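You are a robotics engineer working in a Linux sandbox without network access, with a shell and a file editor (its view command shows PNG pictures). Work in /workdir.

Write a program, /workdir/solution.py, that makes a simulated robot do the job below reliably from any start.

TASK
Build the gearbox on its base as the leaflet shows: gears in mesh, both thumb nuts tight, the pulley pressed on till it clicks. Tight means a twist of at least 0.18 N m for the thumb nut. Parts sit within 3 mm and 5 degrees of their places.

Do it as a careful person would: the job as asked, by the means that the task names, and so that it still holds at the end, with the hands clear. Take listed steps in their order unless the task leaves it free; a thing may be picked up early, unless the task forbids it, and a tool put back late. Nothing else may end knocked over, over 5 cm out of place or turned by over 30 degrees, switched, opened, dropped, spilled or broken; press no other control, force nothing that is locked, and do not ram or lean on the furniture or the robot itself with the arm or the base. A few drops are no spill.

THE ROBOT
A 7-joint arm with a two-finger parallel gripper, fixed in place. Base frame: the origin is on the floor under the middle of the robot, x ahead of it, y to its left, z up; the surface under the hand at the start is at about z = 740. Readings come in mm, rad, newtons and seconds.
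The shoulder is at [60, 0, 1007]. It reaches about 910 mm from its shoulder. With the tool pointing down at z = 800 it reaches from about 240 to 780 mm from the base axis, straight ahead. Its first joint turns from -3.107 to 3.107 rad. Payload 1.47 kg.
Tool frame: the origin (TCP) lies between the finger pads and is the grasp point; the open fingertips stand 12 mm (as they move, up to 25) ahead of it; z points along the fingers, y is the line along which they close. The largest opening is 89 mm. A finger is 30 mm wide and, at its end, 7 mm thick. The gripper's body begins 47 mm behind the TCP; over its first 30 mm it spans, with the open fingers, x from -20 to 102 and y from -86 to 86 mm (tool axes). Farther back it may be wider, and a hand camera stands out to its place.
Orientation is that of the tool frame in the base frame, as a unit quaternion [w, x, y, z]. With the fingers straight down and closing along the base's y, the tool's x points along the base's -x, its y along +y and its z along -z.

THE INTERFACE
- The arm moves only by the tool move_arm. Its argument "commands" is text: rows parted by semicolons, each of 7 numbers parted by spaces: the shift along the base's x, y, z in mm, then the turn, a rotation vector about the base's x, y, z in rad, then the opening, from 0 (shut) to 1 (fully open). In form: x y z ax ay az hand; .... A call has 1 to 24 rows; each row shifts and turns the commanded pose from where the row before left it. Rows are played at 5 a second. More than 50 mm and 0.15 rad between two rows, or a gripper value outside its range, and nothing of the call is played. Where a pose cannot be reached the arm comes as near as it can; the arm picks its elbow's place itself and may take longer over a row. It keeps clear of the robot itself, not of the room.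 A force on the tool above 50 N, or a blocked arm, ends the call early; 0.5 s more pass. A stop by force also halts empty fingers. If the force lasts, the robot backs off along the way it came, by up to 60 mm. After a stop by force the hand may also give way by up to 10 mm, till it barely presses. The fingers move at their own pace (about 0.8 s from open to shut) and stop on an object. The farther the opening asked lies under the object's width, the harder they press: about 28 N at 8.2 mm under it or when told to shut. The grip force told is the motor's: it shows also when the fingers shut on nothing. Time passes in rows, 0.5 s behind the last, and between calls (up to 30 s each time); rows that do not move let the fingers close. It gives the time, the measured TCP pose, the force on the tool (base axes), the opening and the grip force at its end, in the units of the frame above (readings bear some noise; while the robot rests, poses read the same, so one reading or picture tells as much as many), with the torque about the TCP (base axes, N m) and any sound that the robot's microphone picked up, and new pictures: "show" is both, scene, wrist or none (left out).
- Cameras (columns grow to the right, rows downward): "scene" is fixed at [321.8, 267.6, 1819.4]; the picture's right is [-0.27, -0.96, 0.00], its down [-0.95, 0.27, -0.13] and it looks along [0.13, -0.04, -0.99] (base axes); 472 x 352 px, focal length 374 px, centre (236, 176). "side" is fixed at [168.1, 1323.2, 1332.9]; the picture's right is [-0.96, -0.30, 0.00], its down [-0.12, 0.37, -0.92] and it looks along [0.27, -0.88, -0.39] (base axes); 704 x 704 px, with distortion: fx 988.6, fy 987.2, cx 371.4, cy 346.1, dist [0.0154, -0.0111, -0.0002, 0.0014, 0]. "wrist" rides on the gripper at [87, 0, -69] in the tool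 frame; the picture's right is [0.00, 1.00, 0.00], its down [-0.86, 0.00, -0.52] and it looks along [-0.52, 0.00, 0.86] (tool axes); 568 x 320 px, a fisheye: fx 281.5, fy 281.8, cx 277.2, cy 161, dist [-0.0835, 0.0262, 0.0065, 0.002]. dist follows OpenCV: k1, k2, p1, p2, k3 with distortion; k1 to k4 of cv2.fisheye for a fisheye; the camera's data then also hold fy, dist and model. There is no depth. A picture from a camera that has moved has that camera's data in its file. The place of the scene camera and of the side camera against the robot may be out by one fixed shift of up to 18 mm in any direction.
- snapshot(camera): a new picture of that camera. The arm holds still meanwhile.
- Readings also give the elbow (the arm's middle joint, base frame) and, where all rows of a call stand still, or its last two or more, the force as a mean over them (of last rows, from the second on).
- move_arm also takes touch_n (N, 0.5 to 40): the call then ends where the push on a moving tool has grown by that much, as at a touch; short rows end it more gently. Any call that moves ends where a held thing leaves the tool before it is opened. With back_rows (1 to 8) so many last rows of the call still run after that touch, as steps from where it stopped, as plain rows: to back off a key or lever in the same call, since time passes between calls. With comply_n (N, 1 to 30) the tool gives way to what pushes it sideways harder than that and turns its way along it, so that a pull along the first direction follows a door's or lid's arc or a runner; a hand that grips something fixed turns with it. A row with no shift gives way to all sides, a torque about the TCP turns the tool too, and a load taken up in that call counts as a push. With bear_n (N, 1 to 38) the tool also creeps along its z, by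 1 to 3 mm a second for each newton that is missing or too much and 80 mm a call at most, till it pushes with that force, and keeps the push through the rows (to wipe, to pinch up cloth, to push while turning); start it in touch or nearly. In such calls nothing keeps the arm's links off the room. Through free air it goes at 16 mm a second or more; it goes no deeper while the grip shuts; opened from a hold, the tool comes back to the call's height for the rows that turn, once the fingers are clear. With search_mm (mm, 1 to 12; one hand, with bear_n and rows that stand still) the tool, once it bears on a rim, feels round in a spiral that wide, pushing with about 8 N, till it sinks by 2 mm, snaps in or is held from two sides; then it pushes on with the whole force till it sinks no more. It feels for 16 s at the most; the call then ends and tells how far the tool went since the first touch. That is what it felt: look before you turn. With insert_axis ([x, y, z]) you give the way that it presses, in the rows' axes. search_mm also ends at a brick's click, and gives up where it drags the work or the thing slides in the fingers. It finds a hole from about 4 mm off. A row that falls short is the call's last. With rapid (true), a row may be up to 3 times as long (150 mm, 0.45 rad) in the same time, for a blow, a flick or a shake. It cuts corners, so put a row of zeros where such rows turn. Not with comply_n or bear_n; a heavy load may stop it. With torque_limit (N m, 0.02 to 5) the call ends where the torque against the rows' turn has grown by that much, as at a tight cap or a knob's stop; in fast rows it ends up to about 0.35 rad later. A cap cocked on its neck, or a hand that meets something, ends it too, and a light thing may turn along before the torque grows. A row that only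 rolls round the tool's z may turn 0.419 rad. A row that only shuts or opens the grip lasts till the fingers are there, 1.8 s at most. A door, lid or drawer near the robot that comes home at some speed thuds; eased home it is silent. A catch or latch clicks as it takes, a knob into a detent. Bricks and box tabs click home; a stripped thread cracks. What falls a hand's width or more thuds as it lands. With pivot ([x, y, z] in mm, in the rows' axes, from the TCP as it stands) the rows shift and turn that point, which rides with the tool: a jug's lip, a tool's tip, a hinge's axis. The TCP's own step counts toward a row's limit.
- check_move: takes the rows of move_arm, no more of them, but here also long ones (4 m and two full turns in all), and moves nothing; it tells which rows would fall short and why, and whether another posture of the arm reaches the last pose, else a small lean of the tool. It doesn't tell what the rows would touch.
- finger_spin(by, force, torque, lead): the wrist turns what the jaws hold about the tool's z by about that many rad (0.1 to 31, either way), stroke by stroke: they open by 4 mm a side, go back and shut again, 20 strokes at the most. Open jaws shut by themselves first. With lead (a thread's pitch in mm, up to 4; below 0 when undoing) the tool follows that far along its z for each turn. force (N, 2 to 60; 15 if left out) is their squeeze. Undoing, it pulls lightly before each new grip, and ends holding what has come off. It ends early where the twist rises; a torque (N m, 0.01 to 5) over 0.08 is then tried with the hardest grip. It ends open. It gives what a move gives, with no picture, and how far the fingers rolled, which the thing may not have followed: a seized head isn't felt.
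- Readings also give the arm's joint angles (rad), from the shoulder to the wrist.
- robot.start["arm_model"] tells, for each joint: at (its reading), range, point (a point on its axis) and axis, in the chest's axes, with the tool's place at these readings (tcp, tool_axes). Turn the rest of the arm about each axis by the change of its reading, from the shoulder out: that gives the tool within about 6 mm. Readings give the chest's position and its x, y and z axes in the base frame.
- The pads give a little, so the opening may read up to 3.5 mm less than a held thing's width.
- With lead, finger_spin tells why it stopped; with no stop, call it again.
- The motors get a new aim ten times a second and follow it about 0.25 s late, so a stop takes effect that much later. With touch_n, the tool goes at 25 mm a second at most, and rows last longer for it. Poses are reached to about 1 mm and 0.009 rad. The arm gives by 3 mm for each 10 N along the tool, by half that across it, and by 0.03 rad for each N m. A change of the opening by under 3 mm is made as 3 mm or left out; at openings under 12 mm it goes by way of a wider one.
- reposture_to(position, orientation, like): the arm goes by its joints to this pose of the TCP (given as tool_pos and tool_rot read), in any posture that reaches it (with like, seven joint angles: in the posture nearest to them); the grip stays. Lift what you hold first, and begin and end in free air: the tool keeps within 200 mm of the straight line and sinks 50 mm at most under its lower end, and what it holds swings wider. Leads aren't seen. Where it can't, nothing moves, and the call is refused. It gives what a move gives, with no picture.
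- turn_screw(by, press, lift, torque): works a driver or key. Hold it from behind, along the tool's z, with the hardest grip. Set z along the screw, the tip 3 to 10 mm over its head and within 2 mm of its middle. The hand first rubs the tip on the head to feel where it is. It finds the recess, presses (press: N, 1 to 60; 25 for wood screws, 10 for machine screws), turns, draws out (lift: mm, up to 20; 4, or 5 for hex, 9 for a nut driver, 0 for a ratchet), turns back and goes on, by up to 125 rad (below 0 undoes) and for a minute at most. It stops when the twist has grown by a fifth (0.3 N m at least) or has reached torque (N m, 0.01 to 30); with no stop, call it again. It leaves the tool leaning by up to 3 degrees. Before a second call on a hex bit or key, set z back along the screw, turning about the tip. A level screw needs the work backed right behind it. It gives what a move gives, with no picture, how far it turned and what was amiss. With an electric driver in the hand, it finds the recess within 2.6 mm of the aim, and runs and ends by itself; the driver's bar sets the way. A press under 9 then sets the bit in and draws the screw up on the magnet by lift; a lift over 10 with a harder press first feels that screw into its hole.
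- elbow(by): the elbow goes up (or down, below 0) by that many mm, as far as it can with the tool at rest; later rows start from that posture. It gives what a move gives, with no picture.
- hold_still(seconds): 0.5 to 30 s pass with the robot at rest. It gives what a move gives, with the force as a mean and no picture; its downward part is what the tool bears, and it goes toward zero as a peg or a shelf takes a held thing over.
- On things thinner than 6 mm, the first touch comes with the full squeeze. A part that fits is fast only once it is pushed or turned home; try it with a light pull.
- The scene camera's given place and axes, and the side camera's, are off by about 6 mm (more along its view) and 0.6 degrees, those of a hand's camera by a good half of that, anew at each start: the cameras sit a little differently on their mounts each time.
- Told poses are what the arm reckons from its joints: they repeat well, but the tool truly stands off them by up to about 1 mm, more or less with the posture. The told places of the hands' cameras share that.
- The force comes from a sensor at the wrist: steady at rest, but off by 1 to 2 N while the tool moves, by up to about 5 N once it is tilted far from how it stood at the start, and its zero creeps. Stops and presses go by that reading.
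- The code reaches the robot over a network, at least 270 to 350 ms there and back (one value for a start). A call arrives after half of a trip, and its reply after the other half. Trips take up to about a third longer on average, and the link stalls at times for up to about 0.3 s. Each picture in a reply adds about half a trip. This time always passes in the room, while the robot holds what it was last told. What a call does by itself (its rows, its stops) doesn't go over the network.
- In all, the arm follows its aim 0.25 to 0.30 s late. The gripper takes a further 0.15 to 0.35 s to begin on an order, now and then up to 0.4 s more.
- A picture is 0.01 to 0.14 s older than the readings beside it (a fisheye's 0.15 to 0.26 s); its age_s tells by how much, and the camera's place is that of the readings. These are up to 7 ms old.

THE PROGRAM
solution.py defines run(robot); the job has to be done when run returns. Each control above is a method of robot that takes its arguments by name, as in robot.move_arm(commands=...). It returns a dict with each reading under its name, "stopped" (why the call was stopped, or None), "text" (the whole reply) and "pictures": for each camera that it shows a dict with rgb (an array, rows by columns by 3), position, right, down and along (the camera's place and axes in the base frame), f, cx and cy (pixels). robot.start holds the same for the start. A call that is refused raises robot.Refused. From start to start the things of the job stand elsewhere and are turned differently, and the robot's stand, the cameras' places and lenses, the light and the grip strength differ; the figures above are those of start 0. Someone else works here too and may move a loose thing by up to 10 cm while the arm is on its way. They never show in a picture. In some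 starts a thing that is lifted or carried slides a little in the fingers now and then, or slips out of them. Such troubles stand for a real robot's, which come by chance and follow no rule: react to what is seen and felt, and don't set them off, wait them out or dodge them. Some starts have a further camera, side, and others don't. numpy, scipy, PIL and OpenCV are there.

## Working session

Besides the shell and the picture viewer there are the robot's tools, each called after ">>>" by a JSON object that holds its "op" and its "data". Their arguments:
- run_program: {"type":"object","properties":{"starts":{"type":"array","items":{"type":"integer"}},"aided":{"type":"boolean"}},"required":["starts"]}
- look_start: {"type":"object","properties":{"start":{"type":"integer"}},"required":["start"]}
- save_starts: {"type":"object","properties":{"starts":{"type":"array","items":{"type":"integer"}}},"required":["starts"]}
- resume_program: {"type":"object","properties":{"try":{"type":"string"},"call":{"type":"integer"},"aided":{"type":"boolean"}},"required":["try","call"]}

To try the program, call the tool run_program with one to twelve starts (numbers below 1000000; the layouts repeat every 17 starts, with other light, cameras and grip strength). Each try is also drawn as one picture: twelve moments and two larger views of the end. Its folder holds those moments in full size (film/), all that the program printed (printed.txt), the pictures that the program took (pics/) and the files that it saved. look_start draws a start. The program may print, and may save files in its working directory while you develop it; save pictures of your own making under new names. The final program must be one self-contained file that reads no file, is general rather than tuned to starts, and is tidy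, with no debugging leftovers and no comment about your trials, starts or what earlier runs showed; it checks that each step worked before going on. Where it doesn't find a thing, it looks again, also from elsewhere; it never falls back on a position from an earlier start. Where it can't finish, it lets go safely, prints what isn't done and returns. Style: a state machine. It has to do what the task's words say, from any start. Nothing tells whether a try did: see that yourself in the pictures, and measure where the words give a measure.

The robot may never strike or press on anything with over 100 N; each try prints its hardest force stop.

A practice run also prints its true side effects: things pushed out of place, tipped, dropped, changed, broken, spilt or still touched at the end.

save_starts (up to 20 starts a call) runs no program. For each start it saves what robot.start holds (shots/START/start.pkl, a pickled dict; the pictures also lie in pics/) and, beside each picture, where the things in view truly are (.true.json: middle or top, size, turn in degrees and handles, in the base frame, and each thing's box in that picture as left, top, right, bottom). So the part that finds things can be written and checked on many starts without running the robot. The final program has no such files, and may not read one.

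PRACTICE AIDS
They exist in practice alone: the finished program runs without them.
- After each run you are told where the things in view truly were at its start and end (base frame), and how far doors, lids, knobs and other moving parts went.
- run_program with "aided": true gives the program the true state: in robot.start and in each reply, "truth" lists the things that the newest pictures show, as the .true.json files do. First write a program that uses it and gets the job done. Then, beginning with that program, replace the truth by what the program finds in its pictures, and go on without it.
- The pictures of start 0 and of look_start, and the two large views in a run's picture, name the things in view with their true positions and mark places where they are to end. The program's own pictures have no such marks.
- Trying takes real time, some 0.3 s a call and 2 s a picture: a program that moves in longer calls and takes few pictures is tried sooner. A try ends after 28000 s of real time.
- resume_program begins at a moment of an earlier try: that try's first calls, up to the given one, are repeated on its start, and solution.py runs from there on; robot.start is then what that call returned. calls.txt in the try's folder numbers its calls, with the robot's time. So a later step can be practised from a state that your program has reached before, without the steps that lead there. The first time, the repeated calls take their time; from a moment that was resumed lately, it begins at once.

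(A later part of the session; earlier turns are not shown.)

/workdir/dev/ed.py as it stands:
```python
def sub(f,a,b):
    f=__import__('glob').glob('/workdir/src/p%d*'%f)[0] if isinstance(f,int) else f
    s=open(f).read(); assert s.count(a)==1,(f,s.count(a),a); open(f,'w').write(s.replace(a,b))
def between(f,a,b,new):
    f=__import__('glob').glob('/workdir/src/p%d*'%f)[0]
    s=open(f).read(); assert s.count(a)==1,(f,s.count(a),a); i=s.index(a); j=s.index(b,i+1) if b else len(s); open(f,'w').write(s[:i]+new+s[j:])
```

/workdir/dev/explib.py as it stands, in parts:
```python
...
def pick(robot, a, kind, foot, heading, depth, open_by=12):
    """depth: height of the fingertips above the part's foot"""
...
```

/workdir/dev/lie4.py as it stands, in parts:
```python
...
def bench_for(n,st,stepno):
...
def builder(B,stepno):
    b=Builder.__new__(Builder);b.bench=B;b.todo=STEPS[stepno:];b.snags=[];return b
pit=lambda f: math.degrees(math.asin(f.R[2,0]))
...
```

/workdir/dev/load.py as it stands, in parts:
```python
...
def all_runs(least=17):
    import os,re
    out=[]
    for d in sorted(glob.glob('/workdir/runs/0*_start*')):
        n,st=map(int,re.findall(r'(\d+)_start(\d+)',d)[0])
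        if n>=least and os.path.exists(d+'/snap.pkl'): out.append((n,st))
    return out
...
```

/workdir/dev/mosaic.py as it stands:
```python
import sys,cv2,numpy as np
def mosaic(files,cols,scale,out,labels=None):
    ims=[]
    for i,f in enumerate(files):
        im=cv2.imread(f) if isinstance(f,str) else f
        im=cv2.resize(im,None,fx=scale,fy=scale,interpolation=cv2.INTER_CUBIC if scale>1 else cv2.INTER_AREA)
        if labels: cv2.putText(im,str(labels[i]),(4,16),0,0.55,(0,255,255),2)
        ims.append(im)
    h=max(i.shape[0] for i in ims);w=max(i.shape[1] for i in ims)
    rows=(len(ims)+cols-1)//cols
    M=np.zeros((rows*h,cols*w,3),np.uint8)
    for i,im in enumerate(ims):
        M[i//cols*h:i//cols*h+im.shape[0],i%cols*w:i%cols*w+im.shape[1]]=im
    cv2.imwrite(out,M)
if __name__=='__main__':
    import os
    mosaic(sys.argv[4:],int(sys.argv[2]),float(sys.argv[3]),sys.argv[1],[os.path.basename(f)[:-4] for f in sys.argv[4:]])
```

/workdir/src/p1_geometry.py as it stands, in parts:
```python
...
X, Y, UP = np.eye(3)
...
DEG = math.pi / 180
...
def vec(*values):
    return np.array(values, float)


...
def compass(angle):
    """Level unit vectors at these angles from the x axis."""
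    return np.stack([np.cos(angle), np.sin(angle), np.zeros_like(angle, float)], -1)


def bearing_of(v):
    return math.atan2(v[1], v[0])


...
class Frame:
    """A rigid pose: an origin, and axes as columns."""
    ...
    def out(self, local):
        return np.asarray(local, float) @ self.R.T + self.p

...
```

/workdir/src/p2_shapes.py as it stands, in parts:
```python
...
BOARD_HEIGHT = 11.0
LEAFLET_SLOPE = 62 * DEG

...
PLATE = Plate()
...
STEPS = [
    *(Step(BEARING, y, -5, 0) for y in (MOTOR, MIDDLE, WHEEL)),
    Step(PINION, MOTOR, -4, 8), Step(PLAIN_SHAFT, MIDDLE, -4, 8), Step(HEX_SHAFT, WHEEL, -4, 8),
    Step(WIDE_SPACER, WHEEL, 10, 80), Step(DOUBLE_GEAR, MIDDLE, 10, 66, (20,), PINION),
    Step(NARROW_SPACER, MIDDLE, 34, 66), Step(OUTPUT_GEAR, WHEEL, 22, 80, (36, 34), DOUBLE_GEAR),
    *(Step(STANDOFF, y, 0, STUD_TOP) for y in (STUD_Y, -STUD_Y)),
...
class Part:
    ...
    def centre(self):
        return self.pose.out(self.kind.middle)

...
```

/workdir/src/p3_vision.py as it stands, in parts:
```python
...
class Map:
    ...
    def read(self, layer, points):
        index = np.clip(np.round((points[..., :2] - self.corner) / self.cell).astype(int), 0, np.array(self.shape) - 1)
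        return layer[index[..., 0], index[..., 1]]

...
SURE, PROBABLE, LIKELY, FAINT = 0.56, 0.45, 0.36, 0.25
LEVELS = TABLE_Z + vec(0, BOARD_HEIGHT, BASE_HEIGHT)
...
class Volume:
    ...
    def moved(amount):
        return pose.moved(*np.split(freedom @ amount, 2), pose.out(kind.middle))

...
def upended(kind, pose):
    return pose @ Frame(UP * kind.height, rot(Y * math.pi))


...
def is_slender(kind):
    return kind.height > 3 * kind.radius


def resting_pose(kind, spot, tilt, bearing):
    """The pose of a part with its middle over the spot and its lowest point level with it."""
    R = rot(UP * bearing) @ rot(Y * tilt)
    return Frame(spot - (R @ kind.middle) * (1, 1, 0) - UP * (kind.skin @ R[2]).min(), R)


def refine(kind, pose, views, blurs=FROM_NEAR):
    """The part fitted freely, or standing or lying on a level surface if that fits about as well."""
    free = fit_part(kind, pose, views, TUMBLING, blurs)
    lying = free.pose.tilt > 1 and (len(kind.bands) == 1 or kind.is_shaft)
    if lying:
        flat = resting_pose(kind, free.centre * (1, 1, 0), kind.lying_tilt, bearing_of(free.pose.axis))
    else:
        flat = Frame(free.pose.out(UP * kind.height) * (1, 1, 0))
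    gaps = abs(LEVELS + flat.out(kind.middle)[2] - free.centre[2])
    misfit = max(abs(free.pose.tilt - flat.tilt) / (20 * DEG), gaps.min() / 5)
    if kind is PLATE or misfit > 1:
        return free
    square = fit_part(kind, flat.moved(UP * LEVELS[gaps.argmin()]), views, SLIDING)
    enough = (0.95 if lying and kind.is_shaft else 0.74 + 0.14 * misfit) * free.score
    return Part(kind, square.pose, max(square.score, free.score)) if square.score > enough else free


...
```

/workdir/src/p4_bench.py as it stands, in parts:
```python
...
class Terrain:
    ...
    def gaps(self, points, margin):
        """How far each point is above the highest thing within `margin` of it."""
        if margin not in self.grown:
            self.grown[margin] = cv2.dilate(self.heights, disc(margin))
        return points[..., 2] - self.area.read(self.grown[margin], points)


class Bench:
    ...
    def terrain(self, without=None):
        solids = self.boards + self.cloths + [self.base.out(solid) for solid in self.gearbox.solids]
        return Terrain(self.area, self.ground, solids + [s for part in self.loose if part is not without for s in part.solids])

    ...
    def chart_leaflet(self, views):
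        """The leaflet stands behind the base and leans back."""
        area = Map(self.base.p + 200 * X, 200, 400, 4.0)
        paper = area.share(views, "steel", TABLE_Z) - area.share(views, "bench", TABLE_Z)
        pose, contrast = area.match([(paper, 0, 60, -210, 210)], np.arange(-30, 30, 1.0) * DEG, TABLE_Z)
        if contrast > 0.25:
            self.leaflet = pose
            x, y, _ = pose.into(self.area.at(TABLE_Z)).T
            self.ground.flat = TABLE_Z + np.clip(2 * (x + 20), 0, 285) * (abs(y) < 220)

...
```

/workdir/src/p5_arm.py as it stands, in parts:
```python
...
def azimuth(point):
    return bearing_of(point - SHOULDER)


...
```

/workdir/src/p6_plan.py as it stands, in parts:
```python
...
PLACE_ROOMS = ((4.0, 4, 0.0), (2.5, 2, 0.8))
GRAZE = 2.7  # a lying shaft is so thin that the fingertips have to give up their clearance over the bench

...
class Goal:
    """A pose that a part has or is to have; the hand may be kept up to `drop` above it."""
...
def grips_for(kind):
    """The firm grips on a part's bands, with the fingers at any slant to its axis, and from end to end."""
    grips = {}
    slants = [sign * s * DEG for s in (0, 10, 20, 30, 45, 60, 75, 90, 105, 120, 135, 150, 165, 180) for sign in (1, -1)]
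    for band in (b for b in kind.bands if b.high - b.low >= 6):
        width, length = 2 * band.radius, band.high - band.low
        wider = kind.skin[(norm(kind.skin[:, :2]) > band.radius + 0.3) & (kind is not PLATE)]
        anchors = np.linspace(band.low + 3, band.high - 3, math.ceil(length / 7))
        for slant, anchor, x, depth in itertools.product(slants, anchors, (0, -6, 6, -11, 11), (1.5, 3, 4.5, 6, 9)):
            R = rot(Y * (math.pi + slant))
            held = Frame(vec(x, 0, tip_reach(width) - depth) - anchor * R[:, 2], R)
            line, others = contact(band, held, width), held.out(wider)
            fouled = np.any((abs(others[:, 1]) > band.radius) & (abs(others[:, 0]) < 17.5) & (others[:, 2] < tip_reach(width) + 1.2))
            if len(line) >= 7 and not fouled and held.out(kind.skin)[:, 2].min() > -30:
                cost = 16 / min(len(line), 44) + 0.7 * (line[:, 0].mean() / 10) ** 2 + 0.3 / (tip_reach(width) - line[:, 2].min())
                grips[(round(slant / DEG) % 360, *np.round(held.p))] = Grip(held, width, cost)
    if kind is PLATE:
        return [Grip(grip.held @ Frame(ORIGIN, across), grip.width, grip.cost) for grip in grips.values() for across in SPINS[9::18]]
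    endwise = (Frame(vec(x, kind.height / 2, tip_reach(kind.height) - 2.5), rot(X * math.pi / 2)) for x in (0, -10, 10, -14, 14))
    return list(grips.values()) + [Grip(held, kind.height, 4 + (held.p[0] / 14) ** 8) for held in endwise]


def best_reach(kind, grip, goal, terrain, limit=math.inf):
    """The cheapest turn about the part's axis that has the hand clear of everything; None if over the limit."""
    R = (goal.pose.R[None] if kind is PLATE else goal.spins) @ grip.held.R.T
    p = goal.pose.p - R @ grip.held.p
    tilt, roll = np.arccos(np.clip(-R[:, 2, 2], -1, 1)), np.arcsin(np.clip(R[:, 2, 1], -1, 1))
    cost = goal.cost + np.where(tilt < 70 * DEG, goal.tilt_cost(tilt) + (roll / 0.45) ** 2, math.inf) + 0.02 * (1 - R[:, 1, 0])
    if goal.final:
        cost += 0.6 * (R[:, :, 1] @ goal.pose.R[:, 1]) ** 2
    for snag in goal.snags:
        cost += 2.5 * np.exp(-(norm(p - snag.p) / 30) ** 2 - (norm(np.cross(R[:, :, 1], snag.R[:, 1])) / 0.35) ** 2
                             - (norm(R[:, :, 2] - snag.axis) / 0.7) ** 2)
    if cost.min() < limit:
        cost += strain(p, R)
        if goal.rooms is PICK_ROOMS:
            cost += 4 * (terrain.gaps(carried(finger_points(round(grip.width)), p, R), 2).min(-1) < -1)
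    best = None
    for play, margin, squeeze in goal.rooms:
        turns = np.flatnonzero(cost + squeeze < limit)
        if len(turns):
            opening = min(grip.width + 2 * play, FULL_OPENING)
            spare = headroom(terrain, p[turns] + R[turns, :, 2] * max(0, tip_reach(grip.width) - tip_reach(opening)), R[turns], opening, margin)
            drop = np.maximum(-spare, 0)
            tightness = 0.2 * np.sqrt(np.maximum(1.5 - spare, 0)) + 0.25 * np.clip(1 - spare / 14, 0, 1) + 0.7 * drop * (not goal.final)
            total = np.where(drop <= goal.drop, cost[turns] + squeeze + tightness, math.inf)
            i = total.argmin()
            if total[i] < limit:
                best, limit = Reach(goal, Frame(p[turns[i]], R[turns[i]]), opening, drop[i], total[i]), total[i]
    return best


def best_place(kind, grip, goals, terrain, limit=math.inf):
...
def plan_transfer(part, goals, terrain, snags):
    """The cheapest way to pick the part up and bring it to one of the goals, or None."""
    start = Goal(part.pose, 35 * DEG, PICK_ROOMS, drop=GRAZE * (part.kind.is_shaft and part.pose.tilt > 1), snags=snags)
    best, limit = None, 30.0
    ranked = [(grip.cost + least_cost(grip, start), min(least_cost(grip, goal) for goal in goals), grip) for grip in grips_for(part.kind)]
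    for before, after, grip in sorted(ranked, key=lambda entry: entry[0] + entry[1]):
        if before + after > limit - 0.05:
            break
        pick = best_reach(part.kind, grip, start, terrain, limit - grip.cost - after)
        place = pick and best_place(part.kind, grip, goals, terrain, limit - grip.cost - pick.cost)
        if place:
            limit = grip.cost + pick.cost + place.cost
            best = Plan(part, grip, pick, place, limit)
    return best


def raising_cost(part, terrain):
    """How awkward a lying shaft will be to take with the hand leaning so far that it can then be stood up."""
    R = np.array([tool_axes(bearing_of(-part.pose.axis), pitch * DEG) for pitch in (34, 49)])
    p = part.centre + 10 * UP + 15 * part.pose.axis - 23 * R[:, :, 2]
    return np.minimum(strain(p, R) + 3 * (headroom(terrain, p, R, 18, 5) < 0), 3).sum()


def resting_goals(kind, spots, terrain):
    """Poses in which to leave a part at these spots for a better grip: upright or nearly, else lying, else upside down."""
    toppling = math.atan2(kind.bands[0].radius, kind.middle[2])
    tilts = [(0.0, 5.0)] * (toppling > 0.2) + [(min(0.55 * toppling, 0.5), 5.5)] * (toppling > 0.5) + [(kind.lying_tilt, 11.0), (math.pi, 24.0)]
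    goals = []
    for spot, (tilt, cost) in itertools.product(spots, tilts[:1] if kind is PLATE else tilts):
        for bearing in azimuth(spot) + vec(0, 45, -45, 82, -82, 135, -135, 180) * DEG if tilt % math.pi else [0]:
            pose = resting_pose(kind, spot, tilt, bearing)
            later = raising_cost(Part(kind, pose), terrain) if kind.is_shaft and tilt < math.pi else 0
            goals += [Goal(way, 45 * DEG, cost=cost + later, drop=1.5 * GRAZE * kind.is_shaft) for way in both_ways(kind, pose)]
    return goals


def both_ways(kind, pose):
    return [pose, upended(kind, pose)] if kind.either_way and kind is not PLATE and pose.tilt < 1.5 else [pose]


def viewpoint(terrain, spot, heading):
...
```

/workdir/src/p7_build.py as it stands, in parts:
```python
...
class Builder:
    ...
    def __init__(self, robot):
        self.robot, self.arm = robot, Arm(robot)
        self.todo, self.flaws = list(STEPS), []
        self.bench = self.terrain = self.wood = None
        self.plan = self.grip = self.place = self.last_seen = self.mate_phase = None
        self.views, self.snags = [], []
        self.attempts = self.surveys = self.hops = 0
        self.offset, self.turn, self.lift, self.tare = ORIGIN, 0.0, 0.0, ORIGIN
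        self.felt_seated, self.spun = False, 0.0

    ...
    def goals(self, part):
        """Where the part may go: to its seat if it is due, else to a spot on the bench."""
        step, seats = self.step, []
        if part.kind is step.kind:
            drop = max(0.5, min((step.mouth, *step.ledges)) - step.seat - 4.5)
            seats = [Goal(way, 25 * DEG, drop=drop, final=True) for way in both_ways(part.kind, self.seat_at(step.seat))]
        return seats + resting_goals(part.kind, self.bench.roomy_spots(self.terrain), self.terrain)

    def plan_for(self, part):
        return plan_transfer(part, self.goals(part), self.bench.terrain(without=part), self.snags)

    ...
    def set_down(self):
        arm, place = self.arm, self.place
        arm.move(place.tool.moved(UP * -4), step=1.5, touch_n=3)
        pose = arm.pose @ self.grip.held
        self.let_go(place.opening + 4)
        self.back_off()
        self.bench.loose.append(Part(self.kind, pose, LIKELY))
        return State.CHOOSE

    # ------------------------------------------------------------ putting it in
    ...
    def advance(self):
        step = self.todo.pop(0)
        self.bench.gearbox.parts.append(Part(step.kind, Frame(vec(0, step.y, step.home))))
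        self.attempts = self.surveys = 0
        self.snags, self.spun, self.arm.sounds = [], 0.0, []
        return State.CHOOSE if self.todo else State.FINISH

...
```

```bash
cd /workdir/dev && export OMP_NUM_THREADS=1 OPENBLAS_NUM_THREADS=1; cat > e.py <<'EOF'
from ed import *
sub(2,'LEAFLET_SLOPE = 62 * DEG','LEAFLET_SLOPE = 60 * DEG')
sub(4,'np.clip(2 * (x + 20), 0, 285) * (abs(y) < 220)','np.clip(math.tan(LEAFLET_SLOPE + DEG) * (x + 12), 0, 285) * (abs(y) < 222)')
between(3,'    lying = free.pose.tilt > 1 and (len(kind.bands) == 1','    gaps = abs(LEVELS','''    lying = free.pose.tilt > 1 and (len(kind.bands) == 1 or kind.is_shaft)
    if lying or free.pose.tilt > 2:
        flat = resting_pose(kind, free.centre * (1, 1, 0), kind.lying_tilt if lying else math.pi, bearing_of(free.pose.axis))
    else:
        flat = Frame(free.pose.out(UP * kind.height) * (1, 1, 0))
''')
EOF
python3 e.py; cat > drop0.py <<'EOF'
# random dropped poses of all kinds on recorded benches: transfers till the seat
from lie4 import *
def job(a):
    n,st,stepno,seed=a;rng=np.random.default_rng([st,stepno,seed]);cv2.setNumThreads(1)
    try: B=bench_for(n,st,stepno)
    except StopIteration: return ''
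    kind=STEPS[stepno].kind;old=next((p for p in B.loose if p.kind is kind),None)
    if old is None: return ''
    B.loose.remove(old);t=B.terrain()
    while True:
        spot=B.base.p+(old.centre-B.base.p)*rng.random()+rng.normal(0,35,3);spot[2]=t.area.read(t.heights,spot)
        tilt=kind.lying_tilt if is_slender(kind) or (rng.random()<.45 and kind.radius<20) else math.pi*(rng.random()<.6 and not kind.either_way)
        part=Part(kind,resting_pose(kind,spot,tilt,rng.random()*6.283))
        if spot[2]<753 and t.gaps(part.skin,0).min()>-0.1: break
    way=np.cross(UP,part.pose.axis) if tilt%math.pi else compass(rng.random()*6.283)
    for _ in range(int(rng.random()*(70 if tilt%math.pi else 20))):
        nxt=Part(kind,part.pose.moved(way))
        if t.gaps(nxt.skin,0).min()<-0.1 or t.area.read(t.heights,nxt.centre)<spot[2]-1: break
        part=nxt
    o=f'{st}/{stepno} {kind.name[:6]} base{B.base.p[0]:.0f} at{(part.centre-B.base.p).round()} T{tilt/DEG:.0f} f{bearing_of(-part.pose.axis)/DEG:.0f}:';t0=time.time()
    b=builder(B,stepno)
    for k in range(5):
        B.loose.append(part);b.terrain=B.terrain();p=b.plan_for(part);B.loose.remove(part)
        if p is None:
            o+=' NONE';h=b.terrain.heights;i,j=np.round(part.centre[:2]-B.area.corner).astype(int)
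            cv2.imwrite(f'/workdir/view/n{st}_{stepno}.png',cv2.applyColorMap(np.clip((h[i-80:i+80,j-80:j+80]-740)*5,0,255).astype(np.uint8),cv2.COLORMAP_JET));break
        b.terrain=B.terrain();pl=best_place(kind,p.grip,b.goals(part),b.terrain)
        if pl is None: o+=' NOPLACE';break
        o+=f' [c{p.cost:.0f} w{p.grip.width:.0f} {pit(p.pick.tool):.0f},{pit(pl.tool):.0f} T{pl.goal.pose.tilt/DEG:.0f}]'
        if pl.goal.final: break
        g=pl.goal.pose;part=Part(kind,g)
        if kind.either_way and g.tilt>1.7: g=upended(kind,g)
        if g.tilt<.6: part=Part(kind,Frame(vec(*part.centre[:2],740)))
    else: o+=' LOOP'
    return o+f' {time.time()-t0:.0f}s\n'
if __name__=='__main__':
    runs=[r for r in all_runs(24) if r[0]<27];seed=int(sys.argv[1])
    J=[(n,st,k,seed) for n,st in runs for k in (2,3,4,5,6,7,8,9,11,15,17,18) if len(sys.argv)<3 or f'{st}/{k}' in sys.argv]
    for r in Pool(2).imap(job,J): print(r,end='',flush=True)
EOF
rm cache/b*.pkl ../view/n*_*.png; time python3 drop0.py 0 > cache/drop0.txt; wc -l cache/drop0.txt; grep "NONE\|LOOP\|NOPL" cache/drop0.txt | cut -c1-170
```

```text
225 cache/drop0.txt
107/2 flange base585 at[-85.  83. -16.] T180 f-33: [c27 w28 0,-0 T180] [c27 w28 -0,-0 T180] [c27 w28 -0,-0 T180] [c27 w28 -0,-0 T180] [c27 w28 -0,-0 T180] LOOP 8s
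130/4 plain  base585 at[ 16. 124. -16.] T93 f25: NONE 4s
130/15 flange base585 at[ 38. 483. -15.] T180 f33: [c29 w28 15,15 T180] [c28 w28 -0,-0 T180] [c28 w28 -0,-0 T180] [c28 w28 -0,-0 T180] [c28 w28 -0,-0 T180] LOOP 8s
141/15 flange base585 at[-60. 162.  -5.] T180 f28: [c27 w28 -0,-0 T180] [c27 w28 -0,-0 T180] [c27 w28 -0,-0 T180] [c27 w28 -0,-0 T180] [c27 w28 -0,-0 T180] LOOP 8s
155/4 plain  base635 at[162. 275. -17.] T93 f102: NONE 3s
111/15 flange base535 at[-12. 132. -16.] T180 f-47: [c30 w28 -30,-30 T180] [c28 w28 -15,-15 T180] [c28 w28 -0,-0 T180] [c28 w28 -0,-0 T180] [c28 w28 -0,-0 T180] LOOP 12s
111/17 thumb  base535 at[-106.  237.   -4.] T180 f-157: [c27 w28 0,-0 T180] [c27 w28 -15,-15 T180] [c27 w28 -15,-15 T180] [c27 w28 -15,-15 T180] [c27 w28 -15,-15 T180] LO
115/15 flange base585 at[-96.  50. -16.] T180 f74: [c27 w28 -0,-0 T180] [c28 w28 -0,-0 T180] [c28 w28 -0,-0 T180] [c28 w28 -0,-0 T180] [c28 w28 -0,-0 T180] LOOP 13s
133/2 flange base585 at[ -8. 151.  -5.] T180 f141: [c28 w28 -0,-0 T180] [c27 w28 -0,-0 T180] [c27 w28 -0,-0 T180] [c27 w28 -0,-0 T180] [c27 w28 -0,-0 T180] LOOP 10s
133/11 long s base585 at[ -58. -133.  -15.] T90 f27: NONE 5s
151/2 flange base535 at[ 75.  36. -16.] T180 f45: [c27 w28 -0,-0 T180] [c28 w28 -0,-0 T180] [c28 w28 -0,-0 T180] [c28 w28 -0,-0 T180] [c28 w28 -0,-0 T180] LOOP 9s
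160/2 flange base634 at[-79. 267.  -5.] T180 f-70: [c27 w28 0,-0 T180] [c27 w28 -0,-0 T180] [c27 w28 -0,-0 T180] [c27 w28 -0,-0 T180] [c27 w28 -0,-0 T180] LOOP 11s
160/8 narrow base634 at[-56. -43. -15.] T90 f56: NONE 2s
160/11 long s base635 at[  56. -104.  -15.] T90 f-134: [c14 w14 0,0 T90] [c12 w14 0,0 T90] [c12 w14 0,0 T90] [c12 w14 0,0 T90] [c12 w14 0,0 T90] LOOP 31s
160/15 flange base635 at[-24. 260.  -5.] T180 f52: [c27 w28 -0,-0 T180] [c27 w28 -0,-0 T180] [c27 w28 -0,-0 T180] [c27 w28 -0,-0 T180] [c27 w28 -0,-0 T180] LOOP 10s
161/8 narrow base635 at[  16. -161.   -4.] T90 f-39: NONE 2s
163/15 flange base585 at[-105.   33.  -17.] T180 f-170: [c28 w28 0,-0 T180] [c27 w28 -0,-0 T180] [c27 w28 -0,-0 T180] [c27 w28 -0,-0 T180] [c27 w28 -0,-0 T180] LOOP 9s
163/17 thumb  base585 at[-100.  298.   -5.] T180 f37: [c26 w28 -0,-0 T180] [c27 w28 -0,-0 T180] [c27 w28 -0,-0 T180] [c27 w28 -0,-0 T180] [c27 w28 -0,-0 T180] LOOP 8s
165/2 flange base635 at[-111.  332.   -5.] T180 f144: [c27 w28 -0,-0 T180] [c27 w28 -0,-0 T180] [c27 w28 -0,-0 T180] [c27 w28 -0,-0 T180] [c27 w28 -0,-0 T180] LOOP 9s
165/5 hex sh base635 at[ 57.  24. -16.] T94 f-94: NONE 3s
169/4 plain  base485 at[102.  62. -17.] T93 f89: NONE 4s
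169/15 flange base485 at[-66.   2. -16.] T180 f98: NONE 1s
170/2 flange base585 at[-153.  190.   -5.] T180 f-55: [c27 w28 0,-0 T180] [c27 w28 -0,-0 T180] [c27 w28 -0,-0 T180] [c27 w28 -0,-0 T180] [c27 w28 -0,-0 T180] LOOP 9s
170/17 thumb  base585 at[-14. 332.  -4.] T180 f122: [c27 w28 -15,-15 T180] [c27 w28 -0,-0 T180] [c27 w28 -0,-0 T180] [c27 w28 -0,-0 T180] [c27 w28 -0,-0 T180] LOOP 7s
173/2 flange base635 at[-95. 280.  -5.] T180 f-178: [c27 w28 -0,-0 T180] [c27 w28 -0,-0 T180] [c27 w28 -0,-0 T180] [c27 w28 -0,-0 T180] [c27 w28 -0,-0 T180] LOOP 8s
173/15 flange base635 at[-86. 263.  -5.] T180 f58: [c27 w28 -0,-0 T180] [c27 w28 -0,-0 T180] [c27 w28 -0,-0 T180] [c27 w28 -0,-0 T180] [c27 w28 -0,-0 T180] LOOP 8s
176/4 plain  base585 at[ 88. 101. -16.] T93 f92: NONE 4s
176/15 flange base585 at[-31. 224.  -5.] T180 f-16: [c27 w28 0,-0 T180] [c28 w28 -0,-0 T180] [c28 w28 -0,-0 T180] [c28 w28 -0,-0 T180] [c28 w28 -0,-0 T180] LOOP 7s
real	6m54.436s
user	13m26.568s
sys	0m5.155s
```

```bash
cd /workdir/dev && export OMP_NUM_THREADS=1 OPENBLAS_NUM_THREADS=1; cat > e.py <<'EOF'
from ed import *
sub(6,'(0, -6, 6, -11, 11), (1.5','(0, -6, 6, -11, 11, -14, 14), (1.5')
sub(6,'drop=GRAZE * (part.kind.is_shaft and part.pose.tilt > 1)','drop=GRAZE * (part.pose.tilt > 1)')
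sub(6,'# a lying shaft is so thin that the fingertips have to give up their clearance over the bench','# for a part that has fallen over, the fingertips may give up their clearance over the bench')
between(6,'def resting_goals(','def both_ways','''def resting_goals(kind, spots, terrain):
    """Poses in which to leave a part at these spots for a better grip: the nearer to upright the better."""
    toppling = math.atan2(kind.bands[0].radius, kind.middle[2])
    ways = [(0.0, 5.0, 0.0)] * (toppling > 0.2)  # tilt, cost, drop
    if kind is not PLATE:
        ways += [(min(0.55 * toppling, 0.5), 5.5, 0.0), (75 * DEG, 4.0, 14.0)] * (toppling > 0.5)
        ways += [(kind.lying_tilt, 11.0, 1.5 * GRAZE if is_slender(kind) else 14.0), (math.pi, 30.0, GRAZE)]
    goals = []
    for spot, (tilt, cost, drop) in itertools.product(spots, ways):
        for bearing in azimuth(spot) + vec(0, 45, -45, 82, -82, 135, -135, 180) * DEG if tilt % math.pi else [0]:
            pose = resting_pose(kind, spot, tilt, bearing)
            later = raising_cost(Part(kind, pose), terrain) if kind.is_shaft and tilt < math.pi else 0
            goals += [Goal(way, 45 * DEG, cost=cost + later, drop=drop) for way in both_ways(kind, pose)]
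    return goals


'''.replace('4.0, 14.0','10.0, 14.0'))
sub(6,'best, limit = None, 30.0','best, limit = None, 45.0')
sub(6,'+ 0.7 * drop * (not goal.final)','+ 0.7 * np.minimum(drop, 2 + drop / 5) * (not goal.final)')
sub(7,'Goal(way, 25 * DEG, drop=drop, final=True)','Goal(way, 25 * DEG, cost=-3.0 * self.regrips, drop=drop, final=True)')
sub(7,'self.attempts = self.surveys = self.hops = 0','self.attempts = self.surveys = self.regrips = self.hops = 0')
sub(7,'self.attempts = self.surveys = 0','self.attempts = self.surveys = self.regrips = 0')
sub(7,'''        self.bench.loose.append(Part(self.kind, pose, LIKELY))
''','''        self.bench.loose.append(Part(self.kind, pose, LIKELY))
        self.regrips += 1
''')
sub('lie4.py','b.snags=[];','b.snags=[];b.regrips=0;')
sub('drop0.py','        if pl.goal.final: break\n','        if pl.goal.final: break\n        b.regrips+=1\n')
sub('drop0.py','        if g.tilt<.6:','        if abs(g.tilt-75*DEG)<.01: part=Part(kind,resting_pose(kind,vec(*part.centre[:2],740),math.pi/2,bearing_of(g.axis)))\n        if g.tilt<.6:')
EOF
python3 e.py; rm ../view/n*_*.png; time python3 drop0.py 0 $(grep "NONE\|LOOP\|NOPL" cache/drop0.txt | cut -d' ' -f1) | cut -c1-170;python3 -c "
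import cv2,glob,numpy as np
from mosaic import mosaic
F=sorted(glob.glob('/workdir/view/n*_*.png'))
mosaic([cv2.imread(f) for f in F],5,1.5,'/workdir/view/a.png',[f[15:-4] for f in F])"
```

```text
107/2 flange base585 at[-85.  83. -16.] T180 f-33: [c22 w28 60,-30 T90] [c10 w28 -30,31 T29] [c-4 w28 0,0 T0] 9s
130/4 plain  base585 at[ 16. 124. -16.] T93 f25: NONE 6s
130/15 flange base585 at[ 38. 483. -15.] T180 f33: [c22 w28 60,-30 T90] [c6 w28 59,-30 T0] 3s
141/15 flange base585 at[-60. 162.  -5.] T180 f28: [c22 w28 60,-30 T90] [c6 w28 45,-45 T0] 4s
155/4 plain  base635 at[162. 275. -17.] T93 f102: NONE 5s
111/15 flange base535 at[-12. 132. -16.] T180 f-47: [c23 w28 45,-45 T90] [c6 w28 59,-30 T0] 3s
111/17 thumb  base535 at[-106.  237.   -4.] T180 f-157: [c21 w28 60,-30 T90] [c5 w28 59,-30 T0] 4s
115/15 flange base585 at[-96.  50. -16.] T180 f74: [c23 w28 45,-45 T90] [c6 w28 59,-30 T0] 3s
133/2 flange base585 at[ -8. 151.  -5.] T180 f141: [c25 w28 -30,59 T90] [c10 w28 -30,31 T29] [c-3 w28 0,0 T0] 7s
133/11 long s base585 at[ -58. -133.  -15.] T90 f27: [c15 w14 44,-45 T0] 7s
151/2 flange base535 at[ 75.  36. -16.] T180 f45: [c24 w28 45,-45 T90] [c10 w28 30,-31 T29] [c-3 w28 0,0 T0] 5s
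160/2 flange base634 at[-79. 267.  -5.] T180 f-70: [c22 w28 60,-30 T90] [c9 w28 -30,31 T29] [c-4 w28 0,0 T0] 6s
160/8 narrow base634 at[-56. -43. -15.] T90 f56: NONE 3s
160/11 long s base635 at[  56. -104.  -15.] T90 f-134: [c13 w14 0,0 T90] [c12 w14 0,0 T90] [c12 w14 0,0 T90] [c12 w14 0,0 T90] [c12 w14 0,0 T90] LOOP 36s
160/15 flange base635 at[-24. 260.  -5.] T180 f52: [c22 w28 60,-30 T90] [c5 w28 -45,45 T0] 2s
161/8 narrow base635 at[  16. -161.   -4.] T90 f-39: NONE 3s
163/15 flange base585 at[-105.   33.  -17.] T180 f-170: [c23 w28 45,-45 T90] [c6 w28 59,-30 T0] 4s
163/17 thumb  base585 at[-100.  298.   -5.] T180 f37: [c21 w28 60,-30 T90] [c5 w28 -45,45 T0] 3s
165/2 flange base635 at[-111.  332.   -5.] T180 f144: [c22 w28 60,-30 T90] [c9 w28 -30,31 T29] [c-4 w28 0,0 T0] 5s
165/5 hex sh base635 at[ 57.  24. -16.] T94 f-94: NONE 5s
169/4 plain  base485 at[102.  62. -17.] T93 f89: NONE 7s
169/15 flange base485 at[-66.   2. -16.] T180 f98: NONE 1s
170/2 flange base585 at[-153.  190.   -5.] T180 f-55: [c21 w28 -30,59 T90] [c9 w28 -15,46 T29] [c-4 w28 0,0 T0] 4s
170/17 thumb  base585 at[-14. 332.  -4.] T180 f122: [c20 w28 60,-30 T90] [c7 w28 44,-45 T0] 3s
173/2 flange base635 at[-95. 280.  -5.] T180 f-178: [c22 w28 60,-30 T90] [c9 w28 -30,31 T29] [c-4 w28 0,0 T0] 4s
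173/15 flange base635 at[-86. 263.  -5.] T180 f58: [c22 w28 60,-30 T90] [c6 w28 60,-30 T0] 3s
176/4 plain  base585 at[ 88. 101. -16.] T93 f92: NONE 4s
176/15 flange base585 at[-31. 224.  -5.] T180 f-16: [c22 w28 60,-30 T90] [c6 w28 59,-30 T0] 3s
real	1m18.393s
user	2m31.899s
sys	0m0.677s
```

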